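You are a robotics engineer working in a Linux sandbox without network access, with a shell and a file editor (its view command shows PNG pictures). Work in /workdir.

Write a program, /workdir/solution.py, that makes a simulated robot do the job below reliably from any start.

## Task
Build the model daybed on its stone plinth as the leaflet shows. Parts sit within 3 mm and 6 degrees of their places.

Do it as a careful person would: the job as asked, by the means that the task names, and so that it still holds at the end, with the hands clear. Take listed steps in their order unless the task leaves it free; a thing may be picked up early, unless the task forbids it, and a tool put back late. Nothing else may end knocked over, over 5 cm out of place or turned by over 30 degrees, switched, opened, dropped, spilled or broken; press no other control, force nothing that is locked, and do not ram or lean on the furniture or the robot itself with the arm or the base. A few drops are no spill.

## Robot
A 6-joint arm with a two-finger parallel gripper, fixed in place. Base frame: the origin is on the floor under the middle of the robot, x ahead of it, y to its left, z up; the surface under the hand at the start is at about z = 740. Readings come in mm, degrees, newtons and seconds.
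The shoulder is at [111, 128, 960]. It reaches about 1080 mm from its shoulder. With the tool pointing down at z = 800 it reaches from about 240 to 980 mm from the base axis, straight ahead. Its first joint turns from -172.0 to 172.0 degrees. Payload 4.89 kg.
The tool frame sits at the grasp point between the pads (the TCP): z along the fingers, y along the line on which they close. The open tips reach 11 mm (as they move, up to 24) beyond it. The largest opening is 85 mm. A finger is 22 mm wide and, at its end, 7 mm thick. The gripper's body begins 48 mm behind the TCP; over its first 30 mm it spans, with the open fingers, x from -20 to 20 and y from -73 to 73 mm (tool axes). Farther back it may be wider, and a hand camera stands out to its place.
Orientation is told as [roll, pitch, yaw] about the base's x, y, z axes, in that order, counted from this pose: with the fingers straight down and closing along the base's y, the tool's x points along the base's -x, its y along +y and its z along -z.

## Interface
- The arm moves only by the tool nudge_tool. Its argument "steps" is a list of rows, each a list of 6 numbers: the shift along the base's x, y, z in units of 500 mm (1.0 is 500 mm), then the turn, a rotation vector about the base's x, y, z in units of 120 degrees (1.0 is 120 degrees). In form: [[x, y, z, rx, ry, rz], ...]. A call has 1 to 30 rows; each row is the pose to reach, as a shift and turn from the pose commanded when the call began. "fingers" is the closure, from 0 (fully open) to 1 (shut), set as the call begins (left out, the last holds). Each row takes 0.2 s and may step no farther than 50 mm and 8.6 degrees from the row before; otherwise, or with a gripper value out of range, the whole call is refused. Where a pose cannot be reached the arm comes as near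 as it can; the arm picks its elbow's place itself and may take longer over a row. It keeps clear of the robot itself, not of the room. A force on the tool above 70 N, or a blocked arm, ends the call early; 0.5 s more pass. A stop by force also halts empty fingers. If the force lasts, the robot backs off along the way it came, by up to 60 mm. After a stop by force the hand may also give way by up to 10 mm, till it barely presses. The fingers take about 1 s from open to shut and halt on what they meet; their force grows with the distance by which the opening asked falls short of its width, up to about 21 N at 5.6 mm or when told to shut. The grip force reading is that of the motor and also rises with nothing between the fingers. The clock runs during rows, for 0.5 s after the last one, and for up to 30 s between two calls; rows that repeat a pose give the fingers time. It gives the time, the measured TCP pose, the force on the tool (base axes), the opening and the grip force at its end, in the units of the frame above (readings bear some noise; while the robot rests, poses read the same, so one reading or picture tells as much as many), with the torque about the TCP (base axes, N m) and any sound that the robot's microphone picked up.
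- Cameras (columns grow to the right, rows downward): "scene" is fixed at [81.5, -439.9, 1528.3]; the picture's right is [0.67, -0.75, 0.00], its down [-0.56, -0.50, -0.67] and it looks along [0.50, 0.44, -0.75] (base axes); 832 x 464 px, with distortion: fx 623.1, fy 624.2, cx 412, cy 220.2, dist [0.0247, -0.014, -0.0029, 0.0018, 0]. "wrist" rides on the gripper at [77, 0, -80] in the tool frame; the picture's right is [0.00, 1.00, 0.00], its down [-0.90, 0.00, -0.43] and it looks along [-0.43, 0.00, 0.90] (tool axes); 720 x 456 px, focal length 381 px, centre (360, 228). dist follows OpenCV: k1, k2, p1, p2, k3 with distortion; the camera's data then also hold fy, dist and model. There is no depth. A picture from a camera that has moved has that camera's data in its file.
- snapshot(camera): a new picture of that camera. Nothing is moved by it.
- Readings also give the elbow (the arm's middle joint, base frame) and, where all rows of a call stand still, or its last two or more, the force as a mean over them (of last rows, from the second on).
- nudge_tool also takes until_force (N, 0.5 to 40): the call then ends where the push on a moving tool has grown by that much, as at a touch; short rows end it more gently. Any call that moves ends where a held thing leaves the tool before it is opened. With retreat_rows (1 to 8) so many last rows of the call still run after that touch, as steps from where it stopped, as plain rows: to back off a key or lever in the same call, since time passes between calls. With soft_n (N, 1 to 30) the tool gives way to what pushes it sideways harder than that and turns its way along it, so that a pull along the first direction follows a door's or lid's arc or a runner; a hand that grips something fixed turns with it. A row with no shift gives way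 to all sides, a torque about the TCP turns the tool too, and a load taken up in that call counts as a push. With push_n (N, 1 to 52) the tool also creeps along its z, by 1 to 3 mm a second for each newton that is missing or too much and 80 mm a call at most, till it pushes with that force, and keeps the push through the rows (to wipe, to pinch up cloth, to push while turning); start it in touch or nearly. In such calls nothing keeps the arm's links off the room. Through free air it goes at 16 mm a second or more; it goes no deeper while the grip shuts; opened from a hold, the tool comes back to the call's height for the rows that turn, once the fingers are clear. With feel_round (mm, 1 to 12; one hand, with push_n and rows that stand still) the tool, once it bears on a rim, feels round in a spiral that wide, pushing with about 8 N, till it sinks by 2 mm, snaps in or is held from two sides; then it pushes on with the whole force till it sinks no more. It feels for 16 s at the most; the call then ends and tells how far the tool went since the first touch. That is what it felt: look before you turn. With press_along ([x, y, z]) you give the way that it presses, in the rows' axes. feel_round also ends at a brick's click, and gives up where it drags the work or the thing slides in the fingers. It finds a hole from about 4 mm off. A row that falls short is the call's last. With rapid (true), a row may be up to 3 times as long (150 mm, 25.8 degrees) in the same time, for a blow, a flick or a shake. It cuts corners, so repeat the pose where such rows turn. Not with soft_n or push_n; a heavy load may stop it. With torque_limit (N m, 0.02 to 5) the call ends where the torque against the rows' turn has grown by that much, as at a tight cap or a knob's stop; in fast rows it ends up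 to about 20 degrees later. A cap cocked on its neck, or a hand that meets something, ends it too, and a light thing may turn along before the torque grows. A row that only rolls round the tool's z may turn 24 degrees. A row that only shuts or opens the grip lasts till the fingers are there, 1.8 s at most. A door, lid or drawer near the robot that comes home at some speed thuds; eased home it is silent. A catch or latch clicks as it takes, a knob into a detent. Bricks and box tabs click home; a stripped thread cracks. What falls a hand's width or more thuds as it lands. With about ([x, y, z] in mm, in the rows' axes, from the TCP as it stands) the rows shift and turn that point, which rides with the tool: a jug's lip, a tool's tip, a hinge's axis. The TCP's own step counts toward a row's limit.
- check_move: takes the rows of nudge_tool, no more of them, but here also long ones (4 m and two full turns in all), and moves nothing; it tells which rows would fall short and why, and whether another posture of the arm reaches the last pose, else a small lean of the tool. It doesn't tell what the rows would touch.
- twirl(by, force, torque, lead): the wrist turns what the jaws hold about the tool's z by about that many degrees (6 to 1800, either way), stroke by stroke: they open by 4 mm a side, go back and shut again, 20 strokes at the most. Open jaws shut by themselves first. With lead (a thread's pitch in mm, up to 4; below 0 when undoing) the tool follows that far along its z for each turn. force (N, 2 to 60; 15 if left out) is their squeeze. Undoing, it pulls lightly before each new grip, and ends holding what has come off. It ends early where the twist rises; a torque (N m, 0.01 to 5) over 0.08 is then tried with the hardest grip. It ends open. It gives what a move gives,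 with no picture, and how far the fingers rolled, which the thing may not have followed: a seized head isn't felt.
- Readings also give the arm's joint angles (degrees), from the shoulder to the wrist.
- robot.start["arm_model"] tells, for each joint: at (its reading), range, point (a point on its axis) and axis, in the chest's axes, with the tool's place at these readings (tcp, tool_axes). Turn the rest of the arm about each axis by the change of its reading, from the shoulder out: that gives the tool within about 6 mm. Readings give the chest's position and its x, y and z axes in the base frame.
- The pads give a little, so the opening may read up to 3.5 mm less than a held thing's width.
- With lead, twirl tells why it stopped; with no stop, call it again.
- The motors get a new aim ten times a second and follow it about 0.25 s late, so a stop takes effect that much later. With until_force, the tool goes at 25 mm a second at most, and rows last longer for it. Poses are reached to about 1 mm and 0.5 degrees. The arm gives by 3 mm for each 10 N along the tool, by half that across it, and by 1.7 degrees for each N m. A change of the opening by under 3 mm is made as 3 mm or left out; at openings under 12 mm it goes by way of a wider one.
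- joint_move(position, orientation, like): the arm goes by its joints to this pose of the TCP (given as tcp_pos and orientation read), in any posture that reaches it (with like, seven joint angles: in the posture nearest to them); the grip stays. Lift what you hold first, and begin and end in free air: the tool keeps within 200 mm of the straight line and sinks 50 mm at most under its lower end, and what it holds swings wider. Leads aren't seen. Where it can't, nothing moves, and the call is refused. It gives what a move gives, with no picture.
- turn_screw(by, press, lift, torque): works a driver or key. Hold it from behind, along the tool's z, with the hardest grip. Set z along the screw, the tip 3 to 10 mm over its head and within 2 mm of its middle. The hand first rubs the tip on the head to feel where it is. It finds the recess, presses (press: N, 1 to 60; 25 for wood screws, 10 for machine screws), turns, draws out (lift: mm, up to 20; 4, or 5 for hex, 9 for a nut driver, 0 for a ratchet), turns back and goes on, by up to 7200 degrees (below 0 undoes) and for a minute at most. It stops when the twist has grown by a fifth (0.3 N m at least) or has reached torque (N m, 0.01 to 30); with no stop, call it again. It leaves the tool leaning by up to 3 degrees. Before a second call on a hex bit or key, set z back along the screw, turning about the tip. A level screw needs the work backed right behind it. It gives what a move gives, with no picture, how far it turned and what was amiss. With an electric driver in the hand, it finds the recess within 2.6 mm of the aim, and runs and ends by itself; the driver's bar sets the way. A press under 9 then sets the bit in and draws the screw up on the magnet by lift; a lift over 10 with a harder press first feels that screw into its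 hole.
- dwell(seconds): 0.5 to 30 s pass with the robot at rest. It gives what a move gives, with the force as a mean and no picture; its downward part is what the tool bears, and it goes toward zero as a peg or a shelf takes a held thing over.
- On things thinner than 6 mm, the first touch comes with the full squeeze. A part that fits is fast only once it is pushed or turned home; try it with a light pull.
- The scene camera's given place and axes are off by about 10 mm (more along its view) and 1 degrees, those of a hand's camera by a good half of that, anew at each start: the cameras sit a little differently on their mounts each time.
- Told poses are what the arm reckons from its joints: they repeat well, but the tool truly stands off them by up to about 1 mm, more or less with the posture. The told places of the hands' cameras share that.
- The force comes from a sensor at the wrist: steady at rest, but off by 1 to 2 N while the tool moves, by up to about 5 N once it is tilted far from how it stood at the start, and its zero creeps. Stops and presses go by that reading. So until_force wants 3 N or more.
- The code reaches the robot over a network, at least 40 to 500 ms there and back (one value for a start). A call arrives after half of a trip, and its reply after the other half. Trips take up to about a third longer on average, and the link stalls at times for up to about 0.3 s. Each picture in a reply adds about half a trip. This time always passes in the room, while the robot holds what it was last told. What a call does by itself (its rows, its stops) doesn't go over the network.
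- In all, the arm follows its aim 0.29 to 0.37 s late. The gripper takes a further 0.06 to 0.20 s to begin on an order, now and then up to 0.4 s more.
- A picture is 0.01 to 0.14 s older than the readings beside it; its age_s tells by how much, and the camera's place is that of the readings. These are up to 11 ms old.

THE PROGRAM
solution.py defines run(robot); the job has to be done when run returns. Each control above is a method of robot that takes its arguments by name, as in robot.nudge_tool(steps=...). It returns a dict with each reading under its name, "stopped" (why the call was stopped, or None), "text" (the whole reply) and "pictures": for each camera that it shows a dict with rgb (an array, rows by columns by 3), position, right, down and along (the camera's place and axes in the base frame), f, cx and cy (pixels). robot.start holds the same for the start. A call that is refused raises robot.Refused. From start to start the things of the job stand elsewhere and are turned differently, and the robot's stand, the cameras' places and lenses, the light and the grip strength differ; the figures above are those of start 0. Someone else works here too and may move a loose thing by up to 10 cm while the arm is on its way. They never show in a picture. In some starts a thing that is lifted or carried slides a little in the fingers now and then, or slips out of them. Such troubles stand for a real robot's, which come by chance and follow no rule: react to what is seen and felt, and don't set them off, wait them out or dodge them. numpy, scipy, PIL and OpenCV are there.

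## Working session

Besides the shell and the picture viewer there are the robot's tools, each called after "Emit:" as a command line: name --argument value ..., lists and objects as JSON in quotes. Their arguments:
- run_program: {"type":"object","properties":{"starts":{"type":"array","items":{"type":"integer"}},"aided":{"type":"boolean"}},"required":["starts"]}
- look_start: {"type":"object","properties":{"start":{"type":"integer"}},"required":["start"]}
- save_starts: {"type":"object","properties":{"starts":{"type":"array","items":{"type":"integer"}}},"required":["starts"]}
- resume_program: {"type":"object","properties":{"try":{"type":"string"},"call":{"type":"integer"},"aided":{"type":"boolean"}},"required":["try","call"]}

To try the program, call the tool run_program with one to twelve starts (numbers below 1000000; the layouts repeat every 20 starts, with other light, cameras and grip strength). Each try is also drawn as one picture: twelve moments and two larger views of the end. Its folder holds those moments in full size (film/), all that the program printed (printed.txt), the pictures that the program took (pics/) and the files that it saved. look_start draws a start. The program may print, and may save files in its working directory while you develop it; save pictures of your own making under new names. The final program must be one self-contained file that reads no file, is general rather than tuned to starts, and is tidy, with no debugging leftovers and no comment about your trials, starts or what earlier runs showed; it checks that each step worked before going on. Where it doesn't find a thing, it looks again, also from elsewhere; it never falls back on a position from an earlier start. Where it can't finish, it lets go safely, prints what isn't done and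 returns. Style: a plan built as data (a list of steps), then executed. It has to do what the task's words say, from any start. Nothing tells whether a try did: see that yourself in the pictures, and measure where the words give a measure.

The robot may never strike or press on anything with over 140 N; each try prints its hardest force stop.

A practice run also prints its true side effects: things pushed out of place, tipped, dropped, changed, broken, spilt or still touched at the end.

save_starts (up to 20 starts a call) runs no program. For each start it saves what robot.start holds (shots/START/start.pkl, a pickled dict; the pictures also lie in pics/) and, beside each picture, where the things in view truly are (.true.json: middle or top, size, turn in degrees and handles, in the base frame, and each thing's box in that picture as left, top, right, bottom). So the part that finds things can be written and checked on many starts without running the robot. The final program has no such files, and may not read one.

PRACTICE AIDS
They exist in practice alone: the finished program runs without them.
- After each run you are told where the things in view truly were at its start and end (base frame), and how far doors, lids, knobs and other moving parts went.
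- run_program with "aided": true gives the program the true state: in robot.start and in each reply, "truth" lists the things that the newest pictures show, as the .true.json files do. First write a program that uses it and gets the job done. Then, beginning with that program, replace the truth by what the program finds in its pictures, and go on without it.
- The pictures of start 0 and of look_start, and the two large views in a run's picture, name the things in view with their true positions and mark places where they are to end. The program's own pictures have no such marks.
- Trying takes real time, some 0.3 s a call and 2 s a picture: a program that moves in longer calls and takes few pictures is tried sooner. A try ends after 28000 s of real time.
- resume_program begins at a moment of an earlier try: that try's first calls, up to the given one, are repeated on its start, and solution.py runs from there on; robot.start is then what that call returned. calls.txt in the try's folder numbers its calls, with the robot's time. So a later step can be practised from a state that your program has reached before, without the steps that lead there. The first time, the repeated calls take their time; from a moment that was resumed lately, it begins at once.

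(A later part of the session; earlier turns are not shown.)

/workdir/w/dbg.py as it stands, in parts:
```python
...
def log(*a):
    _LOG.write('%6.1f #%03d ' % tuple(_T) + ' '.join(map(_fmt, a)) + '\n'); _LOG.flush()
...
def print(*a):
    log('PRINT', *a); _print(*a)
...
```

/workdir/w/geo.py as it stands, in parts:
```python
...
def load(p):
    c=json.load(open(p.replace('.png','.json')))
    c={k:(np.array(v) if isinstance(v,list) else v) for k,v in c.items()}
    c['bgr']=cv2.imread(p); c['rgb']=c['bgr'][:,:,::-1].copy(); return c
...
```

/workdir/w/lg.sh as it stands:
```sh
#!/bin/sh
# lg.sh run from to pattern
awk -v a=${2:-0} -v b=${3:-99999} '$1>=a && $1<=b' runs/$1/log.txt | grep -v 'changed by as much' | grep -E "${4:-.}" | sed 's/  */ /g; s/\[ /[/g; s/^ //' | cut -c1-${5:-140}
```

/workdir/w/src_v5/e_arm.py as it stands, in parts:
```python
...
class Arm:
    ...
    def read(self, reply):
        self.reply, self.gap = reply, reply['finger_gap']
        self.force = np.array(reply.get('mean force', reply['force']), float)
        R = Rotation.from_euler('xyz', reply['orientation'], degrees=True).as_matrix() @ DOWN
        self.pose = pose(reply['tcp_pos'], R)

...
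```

Emit:
run_program --starts '[142,143,144,145,146,147,148,149,150,151]'

```text
start 142: the program ran to its end; ended at 705 s after 434 calls; force stops 0; side effects: none; picture: runs/042_start142/film.png
truly, at the start (base frame, mm): stone plinth middle [578.0, 191.0, 748.0], turned -88.0 degrees; model leg middle [402.0, 143.0, 770.0], turned -11.0 degrees; model leg middle [447.0, 77.0, 770.0], turned -30.0 degrees; model leg middle [726.0, -187.0, 770.0], turned 161.0 degrees; model leg middle [323.0, 113.0, 770.0], turned -164.0 degrees; short apron middle [765.0, -42.0, 761.0], turned -90.0 degrees; long apron middle [700.0, 183.0, 756.0], turned -90.0 degrees; short apron middle [855.0, -92.0, 751.0], turned -88.0 degrees; long apron middle [771.0, 183.0, 753.0], turned -94.0 degrees; seat frame middle [527.0, 408.0, 746.0], turned 3.0 degrees; yellow model pad middle [643.0, 517.0, 746.0], turned -7.0 degrees; red model pad middle [567.0, 586.0, 746.0], turned 2.0 degrees; model backrest middle [805.0, 183.0, 764.0], turned -90.0 degrees; model armrest middle [555.0, -66.0, 760.0], turned 0.0 degrees; model armrest middle [555.0, -112.0, 760.0], turned 0.0 degrees; model bolster middle [666.0, -97.0, 747.0], turned -82.0 degrees
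truly, at the end (base frame, mm): stone plinth middle [578.0, 191.0, 748.0], turned -88.0 degrees; model leg middle [536.0, 86.0, 776.0], turned -179.0 degrees; model leg middle [530.0, 294.0, 776.0], turned -89.0 degrees; model leg middle [626.0, 88.0, 776.0], turned -89.0 degrees; long apron middle [533.0, 191.0, 785.0], turned 91.0 degrees; short apron middle [580.0, 87.0, 785.0], turned -179.0 degrees; long apron middle [623.0, 192.0, 785.0], turned -89.0 degrees; seat frame middle [578.0, 191.0, 802.0], turned -89.0 degrees; yellow model pad middle [559.0, 191.0, 810.0], turned 91.0 degrees; red model pad middle [597.0, 191.0, 810.0], turned -89.0 degrees; model backrest middle [625.0, 192.0, 820.0], turned -89.0 degrees; model armrest middle [571.0, 296.0, 816.0], turned 1.0 degrees; model armrest middle [575.0, 85.0, 816.0], turned 1.0 degrees; model bolster middle [579.0, 106.0, 823.0], turned -89.0 degrees; model cushion middle [576.0, 240.0, 823.0], turned 2.0 degrees; model bolster middle [575.0, 277.0, 823.0], turned 92.0 degrees

start 143: the program ran to its end; ended at 871 s after 526 calls; force stops 0; side effects: none; picture: runs/042_start143/film.png
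truly, at the start (base frame, mm): stone plinth middle [626.0, 185.0, 748.0], turned -92.0 degrees; model leg middle [769.0, 17.0, 770.0], turned -104.0 degrees; model leg middle [526.0, -137.0, 770.0], turned 76.0 degrees; model leg middle [724.0, -127.0, 770.0], turned 95.0 degrees; model leg middle [470.0, 140.0, 770.0], turned -146.0 degrees; short apron middle [925.0, -171.0, 751.0], turned -70.0 degrees; long apron middle [750.0, 183.0, 756.0], turned -90.0 degrees; short apron middle [838.0, -49.0, 754.0], turned -149.0 degrees; long apron middle [800.0, 183.0, 756.0], turned -90.0 degrees; seat frame middle [633.0, 412.0, 746.0], turned 3.0 degrees; yellow model pad middle [671.0, 517.0, 746.0], turned 3.0 degrees; red model pad middle [709.0, 586.0, 746.0], turned 176.0 degrees; model backrest middle [855.0, 183.0, 764.0], turned -90.0 degrees; model armrest middle [605.0, -66.0, 760.0], turned 0.0 degrees; model armrest middle [605.0, -112.0, 760.0], turned 0.0 degrees; model bolster middle [729.0, -67.0, 747.0], turned -94.0 degrees
truly, at the end (base frame, mm): stone plinth middle [626.0, 185.0, 748.0], turned -92.0 degrees; model leg middle [579.0, 83.0, 776.0], turned -92.0 degrees; long apron middle [672.0, 184.0, 785.0], turned 88.0 degrees; seat frame middle [627.0, 186.0, 802.0], turned -91.0 degrees; yellow model pad middle [607.0, 187.0, 810.0], turned 89.0 degrees; red model pad middle [646.0, 186.0, 810.0], turned -91.0 degrees; model backrest middle [674.0, 185.0, 820.0], turned 89.0 degrees; model armrest middle [619.0, 80.0, 816.0], turned -2.0 degrees; model armrest middle [624.0, 292.0, 816.0], turned -1.0 degrees; model bolster middle [629.0, 272.0, 823.0], turned -91.0 degrees; model cushion middle [628.0, 236.0, 823.0], turned -92.0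 degrees; model bolster middle [624.0, 100.0, 823.0], turned 89.0 degrees; model cushion middle [625.0, 135.0, 823.0], turned -90.0 degrees; model table middle [627.0, 186.0, 828.0], turned -92.0 degrees; daybed leaflet middle [999.0, 183.0, 873.0], turned -90.0 degrees
Trying again: the seat frame is not in the fingers
Trying again: the cushion is not in the fingers

start 144: the program ran to its end; ended at 1085 s after 587 calls; force stops 0; side effects: none; picture: runs/042_start144/film.png
truly, at the start (base frame, mm): stone plinth middle [576.0, 97.0, 748.0], turned -91.0 degrees; model leg middle [475.0, -84.0, 770.0], turned -109.0 degrees; model leg middle [452.0, 41.0, 770.0], turned -37.0 degrees; model leg middle [781.0, -151.0, 773.0], turned -158.0 degrees; model leg middle [732.0, -94.0, 757.0], turned 2.0 degrees; short apron middle [778.0, -248.0, 749.0], turned 129.0 degrees; long apron middle [700.0, 83.0, 756.0], turned -90.0 degrees; short apron middle [876.0, -246.0, 751.0], turned -81.0 degrees; long apron middle [750.0, 83.0, 756.0], turned -90.0 degrees; seat frame middle [609.0, 314.0, 746.0], turned -1.0 degrees; yellow model pad middle [550.0, 416.0, 746.0], turned 3.0 degrees; red model pad middle [558.0, 485.0, 746.0], turned -1.0 degrees; model backrest middle [805.0, 83.0, 764.0], turned -90.0 degrees; model armrest middle [555.0, -166.0, 760.0], turned 0.0 degrees; model armrest middle [555.0, -212.0, 760.0], turned 0.0 degrees; model bolster middle [742.0, -58.0, 747.0], turned -89.0 degrees
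truly, at the end (base frame, mm): stone plinth middle [576.0, 97.0, 748.0], turned -91.0 degrees; model leg middle [529.0, -7.0, 776.0], turned -91.0 degrees; model leg middle [533.0, 201.0, 776.0], turned -1.0 degrees; model leg middle [619.0, -8.0, 776.0], turned -1.0 degrees; short apron middle [574.0, -7.0, 785.0], turned -1.0 degrees; seat frame middle [576.0, 97.0, 802.0], turned -91.0 degrees; yellow model pad middle [556.0, 97.0, 810.0], turned 89.0 degrees; red model pad middle [595.0, 97.0, 810.0], turned 89.0 degrees; model backrest middle [623.0, 96.0, 820.0], turned -91.0 degrees; model armrest middle [572.0, 203.0, 816.0], turned -1.0 degrees; model armrest middle [568.0, -9.0, 816.0], turned -1.0 degrees; model bolster middle [574.0, 11.0, 823.0], turned 89.0 degrees; model cushion middle [577.0, 145.0, 823.0], turned 86.0 degrees; model bolster middle [577.0, 183.0, 823.0], turned -91.0 degrees; model cushion middle [575.0, 46.0, 823.0], turned -91.0 degrees; model table middle [575.0, 97.0, 828.0], turned -91.0 degrees
Trying again: the armrest is not in the fingers

start 145: the program ran to its end; ended at 784 s after 477 calls; force stops 0; side effects: none; picture: runs/042_start145/film.png
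truly, at the start (base frame, mm): stone plinth middle [681.0, -12.0, 748.0], turned -90.0 degrees; model leg middle [580.0, -94.0, 770.0], turned 111.0 degrees; model leg middle [740.0, -400.0, 770.0], turned 18.0 degrees; model leg middle [426.0, -62.0, 770.0], turned 172.0 degrees; model leg middle [547.0, -46.0, 770.0], turned 126.0 degrees; short apron middle [647.0, -201.0, 763.0], turned -35.0 degrees; long apron middle [800.0, -17.0, 756.0], turned -90.0 degrees; short apron middle [931.0, -387.0, 751.0], turned -98.0 degrees; long apron middle [850.0, -17.0, 756.0], turned -90.0 degrees; seat frame middle [655.0, 211.0, 746.0], turned 2.0 degrees; yellow model pad middle [887.0, 263.0, 746.0], turned 165.0 degrees; red model pad middle [660.0, 355.0, 746.0], turned 19.0 degrees; model backrest middle [905.0, -17.0, 764.0], turned -90.0 degrees; model armrest middle [655.0, -266.0, 760.0], turned 0.0 degrees; model armrest middle [655.0, -312.0, 760.0], turned 0.0 degrees; model bolster middle [512.0, -136.0, 747.0], turned -151.0 degrees
truly, at the end (base frame, mm): stone plinth middle [681.0, -12.0, 748.0], turned -90.0 degrees; model leg middle [636.0, 92.0, 776.0], turned -90.0 degrees; model leg middle [727.0, -116.0, 776.0], turned 0.0 degrees; model leg middle [637.0, -116.0, 776.0], turned 0.0 degrees; short apron middle [681.0, -116.0, 785.0], turned -180.0 degrees; seat frame middle [681.0, -11.0, 802.0], turned -90.0 degrees; yellow model pad middle [661.0, -11.0, 810.0], turned -90.0 degrees; red model pad middle [700.0, -11.0, 810.0], turned 90.0 degrees; model backrest middle [728.0, -11.0, 820.0], turned 90.0 degrees; model armrest middle [677.0, -118.0, 816.0], turned 0.0 degrees; model armrest middle [675.0, 95.0, 816.0], turned -1.0 degrees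; model bolster middle [681.0, -97.0, 823.0], turned -90.0 degrees; model cushion middle [681.0, 40.0, 823.0], turned 91.0 degrees; model bolster middle [681.0, 74.0, 823.0], turned -90.0 degrees; model cushion middle [680.0, -61.0, 823.0], turned -90.0 degrees; model table middle [681.0, -12.0, 828.0], turned 90.0 degrees

start 146: the program ran to its end; ended at 889 s after 531 calls; force stops 0; side effects: none; picture: runs/042_start146/film.png
truly, at the start (base frame, mm): stone plinth middle [675.0, 146.0, 748.0], turned -91.0 degrees; model leg middle [757.0, -146.0, 770.0], turned 30.0 degrees; model leg middle [818.0, -177.0, 770.0], turned 78.0 degrees; model leg middle [572.0, -53.0, 770.0], turned -87.0 degrees; model leg middle [716.0, 2.0, 755.0], turned 100.0 degrees; short apron middle [865.0, -92.0, 761.0], turned -90.0 degrees; long apron middle [800.0, 133.0, 756.0], turned -90.0 degrees; short apron middle [952.0, -97.0, 753.0], turned -9.0 degrees; long apron middle [523.0, 77.0, 751.0], turned -61.0 degrees; seat frame middle [724.0, 358.0, 746.0], turned 0.0 degrees; yellow model pad middle [819.0, 463.0, 746.0], turned -3.0 degrees; red model pad middle [645.0, 542.0, 746.0], turned 0.0 degrees; model backrest middle [905.0, 133.0, 764.0], turned -90.0 degrees; model armrest middle [655.0, -116.0, 760.0], turned 0.0 degrees; model armrest middle [655.0, -162.0, 760.0], turned 0.0 degrees; model bolster middle [508.0, -165.0, 747.0], turned -149.0 degrees
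truly, at the end (base frame, mm): stone plinth middle [675.0, 146.0, 748.0], turned -91.0 degrees; model leg middle [627.0, 44.0, 776.0], turned 178.0 degrees; model leg middle [717.0, 41.0, 776.0], turned -92.0 degrees; model leg middle [633.0, 252.0, 776.0], turned 89.0 degrees; long apron middle [630.0, 148.0, 785.0], turned 88.0 degrees; short apron middle [671.0, 43.0, 785.0], turned 178.0 degrees; long apron middle [720.0, 145.0, 785.0], turned -92.0 degrees; seat frame middle [675.0, 147.0, 802.0], turned -92.0 degrees; yellow model pad middle [655.0, 148.0, 810.0], turned 88.0 degrees; red model pad middle [693.0, 146.0, 810.0], turned -92.0 degrees; model backrest middle [722.0, 146.0, 820.0], turned -92.0 degrees; model armrest middle [667.0, 41.0, 816.0], turned -2.0 degrees; model armrest middle [673.0, 253.0, 816.0], turned -2.0 degrees; model bolster middle [677.0, 233.0, 823.0], turned -92.0 degrees; model cushion middle [673.0, 98.0, 823.0], turned -1.0 degrees; model bolster middle [673.0, 61.0, 823.0], turned -91.0 degrees
Trying again: the short apron is not in the fingers
Trying again: the bolster is not in the fingers

start 147: the program ran to its end; ended at 789 s after 471 calls; force stops 0; side effects: none; picture: runs/042_start147/film.png
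truly, at the start (base frame, mm): stone plinth middle [508.0, -461.0, 748.0], turned -135.0 degrees; model leg middle [270.0, -776.0, 770.0], turned 33.0 degrees; model leg middle [564.0, -832.0, 770.0], turned 30.0 degrees; model leg middle [303.0, -807.0, 770.0], turned 115.0 degrees; model leg middle [423.0, -399.0, 770.0], turned -43.0 degrees; short apron middle [467.0, -914.0, 751.0], turned -158.0 degrees; long apron middle [369.0, -300.0, 751.0], turned -173.0 degrees; short apron middle [433.0, -750.0, 754.0], turned 39.0 degrees; long apron middle [624.0, -578.0, 756.0], turned -135.0 degrees; seat frame middle [698.0, -359.0, 746.0], turned -45.0 degrees; yellow model pad middle [722.0, -208.0, 746.0], turned 128.0 degrees; red model pad middle [833.0, -209.0, 746.0], turned -39.0 degrees; model backrest middle [663.0, -617.0, 764.0], turned -135.0 degrees; model armrest middle [310.0, -616.0, 760.0], turned -45.0 degrees; model armrest middle [278.0, -648.0, 760.0], turned -45.0 degrees; model bolster middle [205.0, -490.0, 747.0], turned -74.0 degrees
truly, at the end (base frame, mm): stone plinth middle [508.0, -461.0, 748.0], turned -135.0 degrees; model leg middle [402.0, -503.0, 776.0], turned 135.0 degrees; model leg middle [466.0, -567.0, 776.0], turned -45.0 degrees; model leg middle [549.0, -356.0, 776.0], turned 135.0 degrees; short apron middle [434.0, -535.0, 785.0], turned 135.0 degrees; long apron middle [540.0, -493.0, 785.0], turned 45.0 degrees; seat frame middle [507.0, -461.0, 802.0], turned -135.0 degrees; yellow model pad middle [493.0, -448.0, 810.0], turned 45.0 degrees; red model pad middle [520.0, -475.0, 810.0], turned -135.0 degrees; model backrest middle [541.0, -494.0, 820.0], turned 45.0 degrees; model armrest middle [429.0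, -533.0, 816.0], turned -45.0 degrees; model armrest middle [578.0, -383.0, 816.0], turned -45.0 degrees; model bolster middle [566.0, -401.0, 823.0], turned 46.0 degrees; model cushion middle [542.0, -427.0, 823.0], turned 45.0 degrees; model bolster middle [445.0, -522.0, 823.0], turned 45.0 degrees; model cushion middle [471.0, -497.0, 823.0], turned 135.0 degrees

start 148: the program ran to its end; ended at 1006 s after 515 calls; force stops 0; side effects: none; picture: runs/042_start148/film.png
truly, at the start (base frame, mm): stone plinth middle [525.0, 137.0, 748.0], turned 130.0 degrees; model leg middle [543.0, -120.0, 770.0], turned 119.0 degrees; model leg middle [694.0, 145.0, 770.0], turned -89.0 degrees; model leg middle [583.0, -208.0, 770.0], turned 55.0 degrees; model leg middle [703.0, -90.0, 770.0], turned -96.0 degrees; short apron middle [758.0, 10.0, 751.0], turned -7.0 degrees; long apron middle [800.0, 133.0, 756.0], turned -90.0 degrees; short apron middle [878.0, -81.0, 757.0], turned 129.0 degrees; long apron middle [850.0, 133.0, 756.0], turned -90.0 degrees; seat frame middle [767.0, 368.0, 746.0], turned 1.0 degrees; yellow model pad middle [697.0, 475.0, 746.0], turned -2.0 degrees; red model pad middle [697.0, 539.0, 746.0], turned -4.0 degrees; model backrest middle [905.0, 133.0, 764.0], turned -90.0 degrees; model armrest middle [655.0, -116.0, 760.0], turned 0.0 degrees; model armrest middle [655.0, -162.0, 760.0], turned 0.0 degrees; model bolster middle [783.0, -120.0, 747.0], turned -63.0 degrees
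truly, at the end (base frame, mm): stone plinth middle [525.0, 137.0, 748.0], turned 130.0 degrees; model leg middle [626.0, 86.0, 776.0], turned 130.0 degrees; model leg middle [557.0, 28.0, 776.0], turned 40.0 degrees; model leg middle [424.0, 188.0, 776.0], turned 40.0 degrees; short apron middle [592.0, 57.0, 785.0], turned -140.0 degrees; long apron middle [490.0, 108.0, 785.0], turned -50.0 degrees; seat frame middle [526.0, 137.0, 802.0], turned 130.0 degrees; yellow model pad middle [541.0, 149.0, 810.0], turned -50.0 degrees; red model pad middle [512.0, 125.0, 810.0], turned -50.0 degrees; model backrest middle [489.0, 107.0, 820.0], turned -50.0 degrees; model armrest middle [462.0, 222.0, 816.0], turned -140.0 degrees; model armrest middle [598.0, 59.0, 816.0], turned -140.0 degrees; model bolster middle [470.0, 203.0, 823.0], turned -50.0 degrees; model cushion middle [494.0, 174.0, 823.0], turned -141.0 degrees; model bolster middle [581.0, 71.0, 823.0], turned 130.0 degrees; model cushion middle [559.0, 98.0, 823.0], turned -140.0 degrees
Trying again: the short apron is not where it was

start 149: the program ran to its end; ended at 825 s after 517 calls; force stops 0; side effects: none; picture: runs/042_start149/film.png
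truly, at the start (base frame, mm): stone plinth middle [685.0, 33.0, 748.0], turned -90.0 degrees; model leg middle [504.0, 50.0, 770.0], turned -152.0 degrees; model leg middle [843.0, 176.0, 770.0], turned 180.0 degrees; model leg middle [548.0, -35.0, 770.0], turned 44.0 degrees; model leg middle [845.0, -107.0, 770.0], turned -86.0 degrees; short apron middle [865.0, -192.0, 761.0], turned -90.0 degrees; long apron middle [800.0, 33.0, 756.0], turned -90.0 degrees; short apron middle [952.0, -250.0, 748.0], turned -85.0 degrees; long apron middle [850.0, 33.0, 756.0], turned -90.0 degrees; seat frame middle [701.0, 261.0, 746.0], turned -2.0 degrees; yellow model pad middle [729.0, 368.0, 746.0], turned 2.0 degrees; red model pad middle [723.0, 444.0, 746.0], turned 0.0 degrees; model backrest middle [905.0, 33.0, 764.0], turned -90.0 degrees; model armrest middle [655.0, -216.0, 760.0], turned 0.0 degrees; model armrest middle [655.0, -262.0, 760.0], turned 0.0 degrees; model bolster middle [791.0, -227.0, 747.0], turned -118.0 degrees
truly, at the end (base frame, mm): stone plinth middle [685.0, 33.0, 748.0], turned -90.0 degrees; model leg middle [730.0, -71.0, 776.0], turned -90.0 degrees; model leg middle [640.0, 137.0, 776.0], turned -180.0 degrees; model leg middle [640.0, -71.0, 776.0], turned 90.0 degrees; long apron middle [640.0, 34.0, 785.0], turned 90.0 degrees; short apron middle [684.0, -71.0, 785.0], turned 0.0 degrees; long apron middle [730.0, 33.0, 785.0], turned -90.0 degrees; seat frame middle [684.0, 34.0, 802.0], turned -90.0 degrees; yellow model pad middle [665.0, 35.0, 810.0], turned 90.0 degrees; red model pad middle [703.0, 35.0, 810.0], turned 90.0 degrees; model backrest middle [731.0, 35.0, 820.0], turned -90.0 degrees; model armrest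 middle [679.0, -72.0, 816.0], turned 0.0 degrees; model armrest middle [680.0, 140.0, 816.0], turned 0.0 degrees; model bolster middle [685.0, -51.0, 823.0], turned -89.0 degrees; model cushion middle [684.0, -15.0, 823.0], turned 90.0 degrees; model bolster middle [685.0, 120.0, 823.0], turned -90.0 degrees
Trying again: the long apron is not where it was

start 150: the program ran to its end; ended at 1368 s after 627 calls; force stops 0; side effects: none; picture: runs/042_start150/film.png
truly, at the start (base frame, mm): stone plinth middle [518.0, 143.0, 748.0], turned 178.0 degrees; model leg middle [569.0, -282.0, 770.0], turned 113.0 degrees; model leg middle [718.0, -76.0, 770.0], turned -57.0 degrees; model leg middle [536.0, 22.0, 770.0], turned 143.0 degrees; model leg middle [795.0, -138.0, 773.0], turned 68.0 degrees; short apron middle [764.0, -269.0, 751.0], turned -13.0 degrees; long apron middle [700.0, 83.0, 756.0], turned -90.0 degrees; short apron middle [732.0, -177.0, 751.0], turned -80.0 degrees; long apron middle [750.0, 83.0, 756.0], turned -90.0 degrees; seat frame middle [659.0, 289.0, 746.0], turned 1.0 degrees; yellow model pad middle [715.0, 412.0, 746.0], turned -5.0 degrees; red model pad middle [464.0, 374.0, 746.0], turned 82.0 degrees; model backrest middle [805.0, 83.0, 764.0], turned -90.0 degrees; model armrest middle [555.0, -166.0, 760.0], turned 0.0 degrees; model armrest middle [555.0, -212.0, 760.0], turned 0.0 degrees; model bolster middle [390.0, -2.0, 747.0], turned -103.0 degrees
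truly, at the end (base frame, mm): stone plinth middle [518.0, 143.0, 748.0], turned 178.0 degrees; model leg middle [413.0, 102.0, 776.0], turned -2.0 degrees; model leg middle [620.0, 95.0, 776.0], turned 178.0 degrees; long apron middle [516.0, 99.0, 785.0], turned -2.0 degrees; seat frame middle [518.0, 144.0, 802.0], turned 178.0 degrees; yellow model pad middle [519.0, 164.0, 810.0], turned -2.0 degrees; red model pad middle [517.0, 126.0, 810.0], turned -2.0 degrees; model backrest middle [516.0, 98.0, 820.0], turned -2.0 degrees; model armrest middle [624.0, 145.0, 816.0], turned -92.0 degrees; model armrest middle [412.0, 153.0, 816.0], turned -92.0 degrees; model bolster middle [432.0, 147.0, 823.0], turned 178.0 degrees; model cushion middle [570.0, 143.0, 823.0], turned 179.0 degrees; model bolster middle [604.0, 141.0, 823.0], turned -2.0 degrees; model cushion middle [470.0, 146.0, 823.0], turned -2.0 degrees; model table middle [518.0, 145.0, 828.0], turned -2.0 degrees
Trying again: the armrest is not in the fingers
Trying again: the armrest is not in the fingers

start 151: the program ran to its end; ended at 1108 s after 538 calls; force stops 0; side effects: none; picture: runs/042_start151/film.png
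truly, at the start (base frame, mm): stone plinth middle [663.0, 35.0, 748.0], turned 17.0 degrees; model leg middle [864.0, -127.0, 770.0], turned -71.0 degrees; model leg middle [812.0, -228.0, 770.0], turned -146.0 degrees; model leg middle [994.0, -231.0, 770.0], turned -110.0 degrees; model leg middle [541.0, -136.0, 770.0], turned -103.0 degrees; short apron middle [872.0, -299.0, 751.0], turned -149.0 degrees; long apron middle [850.0, 33.0, 756.0], turned -90.0 degrees; short apron middle [1069.0, -281.0, 751.0], turned 7.0 degrees; long apron middle [900.0, 33.0, 756.0], turned -90.0 degrees; seat frame middle [751.0, 256.0, 746.0], turned -6.0 degrees; yellow model pad middle [721.0, 366.0, 746.0], turned 0.0 degrees; red model pad middle [668.0, 427.0, 746.0], turned -1.0 degrees; model backrest middle [955.0, 33.0, 764.0], turned -90.0 degrees; model armrest middle [705.0, -216.0, 760.0], turned 0.0 degrees; model armrest middle [705.0, -262.0, 760.0], turned 0.0 degrees; model bolster middle [597.0, -193.0, 747.0], turned 3.0 degrees
truly, at the end (base frame, mm): stone plinth middle [663.0, 35.0, 748.0], turned 17.0 degrees; model leg middle [776.0, 22.0, 776.0], turned 107.0 degrees; model leg middle [551.0, 48.0, 776.0], turned -164.0 degrees; model leg middle [577.0, -38.0, 776.0], turned -73.0 degrees; short apron middle [563.0, 5.0, 785.0], turned 107.0 degrees; long apron middle [650.0, 78.0, 785.0], turned 17.0 degrees; long apron middle [677.0, -8.0, 785.0], turned 17.0 degrees; seat frame middle [663.0, 35.0, 802.0], turned 17.0 degrees; yellow model pad middle [669.0, 17.0, 810.0], turned 17.0 degrees; red model pad middle [658.0, 53.0, 810.0], turned 17.0 degrees; model backrest middle [649.0, 80.0, 820.0], turned -163.0 degrees; model armrest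 middle [766.0, 61.0, 816.0], turned 107.0 degrees; model armrest middle [563.0, -1.0, 816.0], turned 107.0 degrees; model bolster middle [581.0, 10.0, 823.0], turned 17.0 degrees; model cushion middle [712.0, 50.0, 823.0], turned 106.0 degrees; model bolster middle [746.0, 61.0, 823.0], turned -164.0 degrees
Trying again: the long apron is not in the fingers
Trying again: the long apron is not in the fingers
Trying again: the bolster is not in the fingers
```

```bash
cd /workdir; ls runs/042_start150; cat w/t33.py; tail -3 runs/042_start150/printed.txt; w/lg.sh 042_start150 0 9999 '.' 150 | awk '/STEP cushion/{p=1} /STEP backrest/{p=0} p'
```

```text
calls.txt
film
film.png
log.txt
pics
printed.txt
solution.py
state.pkl
import glob,re,numpy as np
D={}
for f in sorted(glob.glob('/workdir/runs/03*/log.txt')+glob.glob('/workdir/runs/029*/log.txt')+glob.glob('/workdir/runs/04*/log.txt')):
    L=open(f).read().splitlines()
    if len(L)<200 or 'Giving' in L[-2]: continue
    t=L[-2].split()[0]
    for a,b in zip(L,L[1:]):
        if a.split()[0]==t and ' check ' in a and 'seated' in b:
            k=a.split('check ')[1].split(' [')[0]; v=[float(x) for x in re.findall(r'-?\d+\.?\d*',b.split('[')[1])]
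            D.setdefault(k,[]).append((np.hypot(v[0],v[1]),abs(v[5]),f.split('/')[-2]))
for k,v in D.items():
    e=np.array([x[:2] for x in v]); print(k,len(v),'pos',np.percentile(e[:,0],[50,90,97,100]).round(1),'yaw',np.percentile(e[:,1],[50,90,97,100]).round(1),[x[2][4:] for x in sorted(v)[-3:]])
Trying again: the armrest is not in the fingers
Trying again: the armrest is not in the fingers
889.9 #143 STEP cushion (-50 0 76) from [661. -186. 747.] cost 0.1 w36 tip[0, 0, 3] tilt 0/0 gaps 54/48 drop 0.0
896.3 #144 confirm [-0.19 -0.15 -0.12] 0.50 0.63
903.4 #144 took short 0.97 error [0.06 0.18 0.97] gap 36.10 force [0.23 -0.09 0.73]
910.9 #146 model [-0.42 0.6 0.05] 0.04 1.06
910.9 #146 miss [0.54 0.62 1.09]
914.4 #147 model [-0.09 0.07 -0.06] 0.02 1.06
914.4 #147 miss [0.52 0.28 0.17]
917.2 #147 in short 0.66 force [0.4 -0.1 0.9] at [0.9 -0.32 0.66 0.2 -0.21 -0.05]
921.2 #148 model [0.01 0.2 0.02] 0.01 1.06
921.2 #148 inspect [0.84 1.01 0.62 0.11 0.17 0.35] 0.18 0.48
921.2 #148 STEP cushion (50 0 76) from [623. -284. 747.] cost 0.1 w36 tip[0, 0, 3] tilt 0/0 gaps 54/48 drop 0.0
927.3 #149 confirm [2.2 0.76 -0.06] 1.56 0.60
934.2 #149 took short 0.50 error [-0.13 -0.06 0.7 ] gap 35.60 force [0.2 -0.07 0.84]
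943.5 #151 model [0.14 -1.02 0.02] 0.10 0.75
943.5 #151 miss [0.67 1.47 0.5 ]
947.2 #152 model [0.06 0.05 -0.03] 0.05 0.68
947.2 #152 miss [0.49 0.29 1.05]
950.0 #152 in short 1.00 force [0.6 -0.1 1.2] at [0.49 -0.34 1. 0.11 -0.01 0.09]
954.2 #153 model [-0.36 0.02 0.06] 0.01 0.87
954.2 #153 inspect [1.42 0.7 0.57 -0.16 -0.15 -1.92] 0.21 0.46
```

```bash
cd /workdir && cat > w/truth_end.py <<'E'
# run: plinth(x,y,yaw), frame(x,y), {kind:[(x,y)..]}
TRUE = {
'041_start152': ((646,180,-91),(646,179),dict(bolster=[(645,93),(647,265)],cushion=[(646,131)])),
'042_start142': ((578,191,-88.6),(578,191),dict(bolster=[(579,106),(575,277)],cushion=[(576,240)])),
'042_start143': ((626,185,-91.6),(627,186),dict(bolster=[(629,272),(624,100)],cushion=[(628,236),(625,135)],table=[(627,186)])),
'042_start144': ((576,97,-91),(576,97),dict(bolster=[(574,11),(577,183)],cushion=[(577,145),(575,46)],table=[(575,97)])),
'042_start145': ((681,-12,-90),(681,-11),dict(bolster=[(681,-97),(681,74)],cushion=[(681,40),(680,-61)],table=[(681,-12)])),
'042_start146': ((675,146,-91.5),(675,147),dict(bolster=[(677,233),(673,61)],cushion=[(673,98)])),
'042_start147': ((508,-461,-135),(507,-461),dict(bolster=[(566,-401),(445,-522)],cushion=[(542,-427),(471,-497)])),
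'042_start148': ((525,137,130),(526,137),dict(bolster=[(470,203),(581,71)],cushion=[(494,174),(559,98)])),
'042_start149': ((685,33,-90),(684,34),dict(bolster=[(685,-51),(685,120)],cushion=[(684,-15)])),
'042_start150': ((518,143,178),(518,144),dict(bolster=[(432,147),(604,141)],cushion=[(570,143),(470,146)],table=[(518,145)])),
'042_start151': ((663,35,16.7),(663,35),dict(bolster=[(581,10),(746,61)],cushion=[(712,50)])),
}
E
cat > w/t35.py <<'E'
import sys,pickle,re,numpy as np
sys.path.insert(0,'w')
from truth_end import TRUE
np.set_printoptions(precision=1,suppress=True,linewidth=200)
def states(run):
    out=[]
    with open(f'runs/{run}/state.pkl','rb') as f:
        while True:
            try: out.append(pickle.load(f))
            except EOFError: return out
rows={}
for run,(pl,fr,parts) in TRUE.items():
    if len(sys.argv)>1 and run[:3]<sys.argv[1]: continue
    S=states(run); L=open(f'runs/{run}/log.txt').read().splitlines()
    c,s=np.cos(np.radians(pl[2])),np.sin(np.radians(pl[2]))
    for k,ps in parts.items():
        for p in ps:
            d={'bolster':86,'cushion':50,'table':0}[k]
            seat=min([np.array(pl[:2])+sg*d*np.array([c,s]) for sg in(-1,1)],key=lambda q:np.linalg.norm(q-p))
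            st=[x for x in S if x['held'] and k in x['held'][0] and np.linalg.norm(x['held'][3][:2,3]-seat)<10][-1]
            R=st['pose'][:2,:2]
            ln=[l for l in L if '#%03d'%st['n'] in l and ' in short' in l][-1]
            at=np.array([float(x) for x in re.findall(r'-?\d+\.?\d*',ln.split(' at ')[1])][:2])
            nx=[x for x in S if x['n']==st['n']+1][0]
            bel=nx['plinth'][:2,3]-pl[:2]
            e=(p-seat)@R
            rows.setdefault(k,[]).append(np.r_[e,at@R,bel@R,e-at@R-bel@R])
            if k=='cushion': print(run,k,'err',e,'at',at@R,'plinth',bel@R,'rest',e-at@R-bel@R,'toolx',round(np.degrees(np.arctan2(R[1,0],R[0,0]))))
for k,v in rows.items():
    v=np.array(v); print(k,len(v),'mean',v.mean(0),'std',v.std(0),'norm',np.sort(np.hypot(v[:,0],v[:,1]))[-4:])
E
python3 w/t35.py
```

```text
041_start152 cushion err [-1.  -0.9] at [-0.4 -0.3] plinth [ 0.1 -0.3] rest [-0.8 -0.2] toolx -91
042_start142 cushion err [-1.  -0.8] at [ 0.1 -0.6] plinth [-0.1  0.2] rest [-1.  -0.4] toolx 92
042_start143 cushion err [-1.  -0.6] at [ 0.1 -0. ] plinth [-1.4 -0.9] rest [0.3 0.3] toolx -91
042_start143 cushion err [-0.   0.4] at [-0.1  0.4] plinth [1.  0.4] rest [-1.  -0.3] toolx 89
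042_start144 cushion err [-2.   0.2] at [0.1 0.7] plinth [-0.6 -0.5] rest [-1.5 -0.1] toolx 89
042_start144 cushion err [-1.  -0.1] at [0.3 0.6] plinth [ 0.5 -0.7] rest [-1.8 -0. ] toolx 89
042_start145 cushion err [-2. -0.] at [-0.1 -0.3] plinth [-1.4  1. ] rest [-0.5 -0.8] toolx -90
042_start145 cushion err [-1.  1.] at [ 0.6 -0.1] plinth [-1.   0.8] rest [-0.6  0.3] toolx -90
042_start146 cushion err [-2.   0.7] at [-0.5  0.4] plinth [-1.   0.7] rest [-0.5 -0.4] toolx -91
042_start147 cushion err [-1.9 -0. ] at [-0.8 -0.2] plinth [ 0.2 -0.3] rest [-1.3  0.5] toolx 45
042_start147 cushion err [-1.6 -0.7] at [ 0.2 -0.6] plinth [ 0.  -0.4] rest [-1.8  0.3] toolx 45
042_start148 cushion err [-1.7  0. ] at [0.2 0.1] plinth [-0.2  0.4] rest [-1.7 -0.4] toolx 130
042_start148 cushion err [-1.7  1. ] at [-0.1  0.3] plinth [-0.3  0.1] rest [-1.3  0.6] toolx 130
042_start149 cushion err [-2.  1.] at [0.1 0.3] plinth [-0.6  1.4] rest [-1.5 -0.6] toolx -90
042_start150 cushion err [-2.   1.8] at [-0.9 -0.3] plinth [-0.2  1.7] rest [-0.8  0.4] toolx 178
042_start150 cushion err [-1.9  1.3] at [-0.5 -0.3] plinth [-0.5  0.9] rest [-1.   0.8] toolx 178
042_start151 cushion err [-1.2  0.3] at [-0.8 -0.5] plinth [0.4 0.9] rest [-0.7 -0.1] toolx -164
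bolster 22 mean [ 0.3  0.2 -0.2  0.   0.4  0.4  0.1 -0.3] std [0.6 1.  0.4 0.4 0.6 0.7 0.6 0.7] norm [1.5 2.  2.2 2.9]
cushion 17 mean [-1.5  0.3 -0.1 -0.  -0.3  0.3 -1.  -0. ] std [0.6 0.8 0.4 0.4 0.6 0.7 0.5 0.4] norm [2.1 2.2 2.3 2.7]
table 4 mean [ 0.5  0.2 -0.2 -0.   0.4  0.8  0.3 -0.5] std [1.1 0.5 0.5 0.3 0.7 0.3 0.5 0.5] norm [0.  1.  1.4 2. ]
```

```bash
cd /workdir && cat w/rv.py; sed -n 1,139p src/b_solid.py
```

```text
exec(open('/workdir/w/dev.py').read())
class Run:
    def __init__(s,name):
        s.dir='/workdir/runs/'+name; s.S={}
        f=open(s.dir+'/state.pkl','rb')
        while True:
            try: d=pickle.load(f); s.S[d['n']]=d
            except Exception: break
        s.pics=sorted(glob.glob(s.dir+'/pics/*_wrist.png'),key=lambda p:int(os.path.basename(p).split('_')[0]))
        s.cam=Camera(s.S[1]['tint']); s.cam.seat=s.S[max(s.S)]['seat']
    def view(s,n):
        d=s.S[n]; off=len(s.pics)-len(s.S)
        return mkview(dict(told=d['told'],gap=d['gap'],rgb=cv2.imread(s.pics[n-1+max(off,0)])[:,:,::-1].copy()),s.cam)
    def things(s,n): return [Thing(KINDS[k],T,None if b is None else PLAN[b]) for k,T,b in s.S[n]['things']]
    def room(s,n):
        d=s.S[n]; r=Room(d['plinth']); r.bench=S=d['bench']; r.things=s.things(n)
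        r.holders=[(h,S) for h in HOLDERS]; r.clutter=[(WALLS,S),(OTHER_KIT,S),(LEAFLET,S@pose((-50,50,0)))]
        return r
    def img(s,n,draw=True,crop=None,k=1):
        v=s.view(n); d=s.S[n]; im=cv2.resize(gam(v.rgb[:,:,::-1]),None,fx=k,fy=k,interpolation=cv2.INTER_CUBIC)
        items=[t.placed for t in s.things(n)]+([(PLINTH,d['plinth'])] if d['plinth'] is not None else [])
        if d['held']:
            nm,H=d['held'][:2]; T=v.tool@H
            c=[i for i,t in enumerate(s.things(n)) if t.kind.name==nm and not t.built]
            items=[(KINDS[nm].solid,T)]+[it for i,it in enumerate(items) if not(i in c and np.linalg.norm(it[1][:3,3]-T[:3,3])<30)]
        for i,it in enumerate(items if draw else []):
            e=seen_edges(*it,v,[o for o in items if o is not it],4/k)
            if e is not None:
                for p in e.uv: cv2.circle(im,tuple(int(round(((a+.5)*k-.5)*16)) for a in p),12,(255,255,0) if d['held'] and i==0 else (0,255,0),-1,cv2.LINE_AA,4)
        if crop: im=im[crop[1]*k:crop[3]*k,crop[0]*k:crop[2]*k].copy()
        cv2.putText(im,'#%d'%n,(3,14),0,.5,(255,255,255))
        return im
if __name__=='__main__':
    import argparse
    a=argparse.ArgumentParser(); a.add_argument('run'); a.add_argument('n',type=int,nargs='+'); a.add_argument('-c',type=int,nargs=4); a.add_argument('-k',type=int,default=1); a.add_argument('-w',type=int,default=2); a.add_argument('-p',action='store_true')
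    a=a.parse_args(); R=Run(a.run)
    montage([R.img(n,not a.p,a.c,a.k) for n in a.n],a.w)
# ---------------------------------------------------------------- solids

WOOD, CLOTH, YELLOW, STONE, PLAIN = range(5)


class Piece:
    """A convex piece of a solid. On a rounded one only the outline counts as an edge."""

    def __init__(self, corners, colour=WOOD, rounded=False):
        corners = np.array(corners, float)
        hull = ConvexHull(corners)
        _, first, face = np.unique(np.round(hull.equations, 4) + 0.0, axis=0, return_index=True,
                                   return_inverse=True)
        face = face.ravel()
        self.normals, self.offsets = hull.equations[first, :3], -hull.equations[first, 3]
        self.corners, self.colour = corners[hull.vertices], colour
        self.triangles = corners[hull.simplices]
        self.edges = []
        for i, (triangle, neighbours) in enumerate(zip(hull.simplices, hull.neighbors)):
            for k, j in enumerate(neighbours):
                if i < j and face[i] != face[j]:
                    bend = self.normals[face[i]] @ self.normals[face[j]]
                    self.edges.append((*corners[np.delete(triangle, k)], rounded and bend > 0.5))


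def box(x, y, z, **more):
    return Piece(list(itertools.product(x, y, z)), **more)


def both(half):
    return -half, half


def stack(*levels, **more):
    """The hull of flat outlines, each given with its height."""
    return Piece([(x, y, z) for outline, z in levels for x, y in outline], **more)


def oblong(hx, hy, x=0.0, y=0.0):
    return [(x - hx, y - hy), (x + hx, y - hy), (x + hx, y + hy), (x - hx, y + hy)]


def circle(radius, x=0.0, y=0.0, sides=12):
    return [(x, y) + radius * heading(a)[:2] for a in (np.arange(sides) + 0.5) * 360 / sides]


def soft_oblong(hx, hy, radius, sides=3):
    return [np.array([sx * (hx - radius), sy * (hy - radius)]) + radius * heading(a)[:2] * (sx, sy)
            for sx in (-1, 1) for sy in (-1, 1) for a in np.linspace(0, 90, sides + 1)]


def rim(outline, z):
    return np.array([(x, y, z) for x, y in outline])


def along(a, b, spacing):
    n = max(1, int(round(np.linalg.norm(b - a) / spacing)))
    return a + (b - a) * ((np.arange(n) + 0.5) / n)[:, None]


class Solid:
    """A union of convex pieces, with the rims of its holes. Edges under `sunk` are not looked for."""

    def __init__(self, pieces, rims=(), spacing=2.0, sunk=-1.0):
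        self.pieces, self.rims, self.spacing, self.sunk = pieces, rims, spacing, sunk
        self.normals = np.vstack([p.normals for p in pieces]).astype(np.float32)
        self.offsets = np.concatenate([p.offsets for p in pieces]).astype(np.float32)
        self.starts = np.cumsum([0] + [len(p.offsets) for p in pieces[:-1]])
        self.colours = np.array([p.colour for p in pieces])
        self.corners = np.vstack([p.corners for p in pieces])
        self.low, self.high = self.corners.min(0), self.corners.max(0)
        self.middle = (self.low + self.high) / 2
        self.radius = np.linalg.norm(self.corners - self.middle, axis=1).max()
        self.lengthwise = np.eye(3)[np.argmax(self.high - self.low)]
        self.made = {}

    def distance(self, points):
        """Signed distance from the solid; short of the true one off its corners."""
        heights = self.normals @ points.T.astype(np.float32) - self.offsets[:, None]
        ends = [*self.starts[1:], len(heights)]
        return np.min([heights[a:b].max(0) for a, b in zip(self.starts, ends)], axis=0)

    def hits(self, points, eye, through=False):
        """For each piece and point: does the piece lie between the point and the eye?"""
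        height = self.normals @ points.T.astype(np.float32)
        room = self.offsets[:, None] - (0.0 if through else 0.08) - height
        rate = (self.normals @ eye.astype(np.float32))[:, None] - height
        t = room / np.where(np.abs(rate) < 1e-6, 1e-6, rate)
        inward = rate < -1e-6
        entry, leave = np.where(inward, t, -np.inf), np.where(inward, np.inf, t)
        ends = [*self.starts[1:], len(t)]
        entry = np.array([entry[a:b].max(0) for a, b in zip(self.starts, ends)])
        leave = np.array([leave[a:b].min(0) for a, b in zip(self.starts, ends)])
        return (entry < leave) & (entry < 1) & (through | (leave > 0.002))

    def edge_samples(self):
        """Points on the true edges, their directions, and which are rounded or rims."""
        if 'edges' not in self.made:
            rows = [(p, unit(b - a), soft, False) for piece in self.pieces
                    for a, b, soft in piece.edges for p in along(a, b, self.spacing) if p[2] > self.sunk]
            points, tangents = (np.array([r[i] for r in rows]) for i in (0, 1))
            u = unit(np.cross(tangents, (0.31, 0.57, 0.76)))
            v = np.cross(tangents, u)
            ring = [self.distance(points + 0.3 * (np.cos(a) * u + np.sin(a) * v)) < 0
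                    for a in np.arange(72) * np.pi / 36 + 0.013]
            filled = np.sum(ring, axis=0)
            _, first = np.unique(np.round(points / (0.6 * self.spacing)), axis=0, return_index=True)
            rows = [rows[i] for i in sorted(first) if filled[i] < 66 and abs(filled[i] - 36) > 1]
            rows += [(p, unit(b - a), False, True) for loop in self.rims
                     for a, b in zip(loop, np.roll(loop, 1, axis=0))
                     for p in along(a, b, min(self.spacing, 1.5))]
            self.made['edges'] = tuple(np.array(column) for column in zip(*rows))
        return self.made['edges']

    def skin(self, spacing):
        """Points spread over the surface."""
        if spacing not in self.made:
            points = []
            for piece in self.pieces:
                for a, b, c in piece.triangles:
                    longest = max(np.linalg.norm(e) for e in (b - a, c - a, c - b))
                    n = int(2 * longest / spacing) + 1
                    i, j = np.nonzero(np.add.outer(np.arange(n + 1), np.arange(n + 1)) <= n)
                    points.append(a + np.outer(i / n, b - a) + np.outer(j / n, c - a))
            points = np.vstack(points)
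            points = points[self.distance(points) > -0.5]
            points = points[np.argsort(-np.linalg.norm(points - self.middle, axis=1))]
            _, first = np.unique(np.floor(points / spacing + 0.37), axis=0, return_index=True)
            self.made[spacing] = points[first]
        return self.made[spacing]


def resting(solid, R, place, z=TABLE):
    """The pose of a solid so turned, with its middle over a place and its lowest point at a height."""
    corners = solid.corners @ R.T
    middle = (corners.min(0) + corners.max(0)) / 2
    return pose((place[0] - middle[0], place[1] - middle[1], z - corners[:, 2].min()), R)
```

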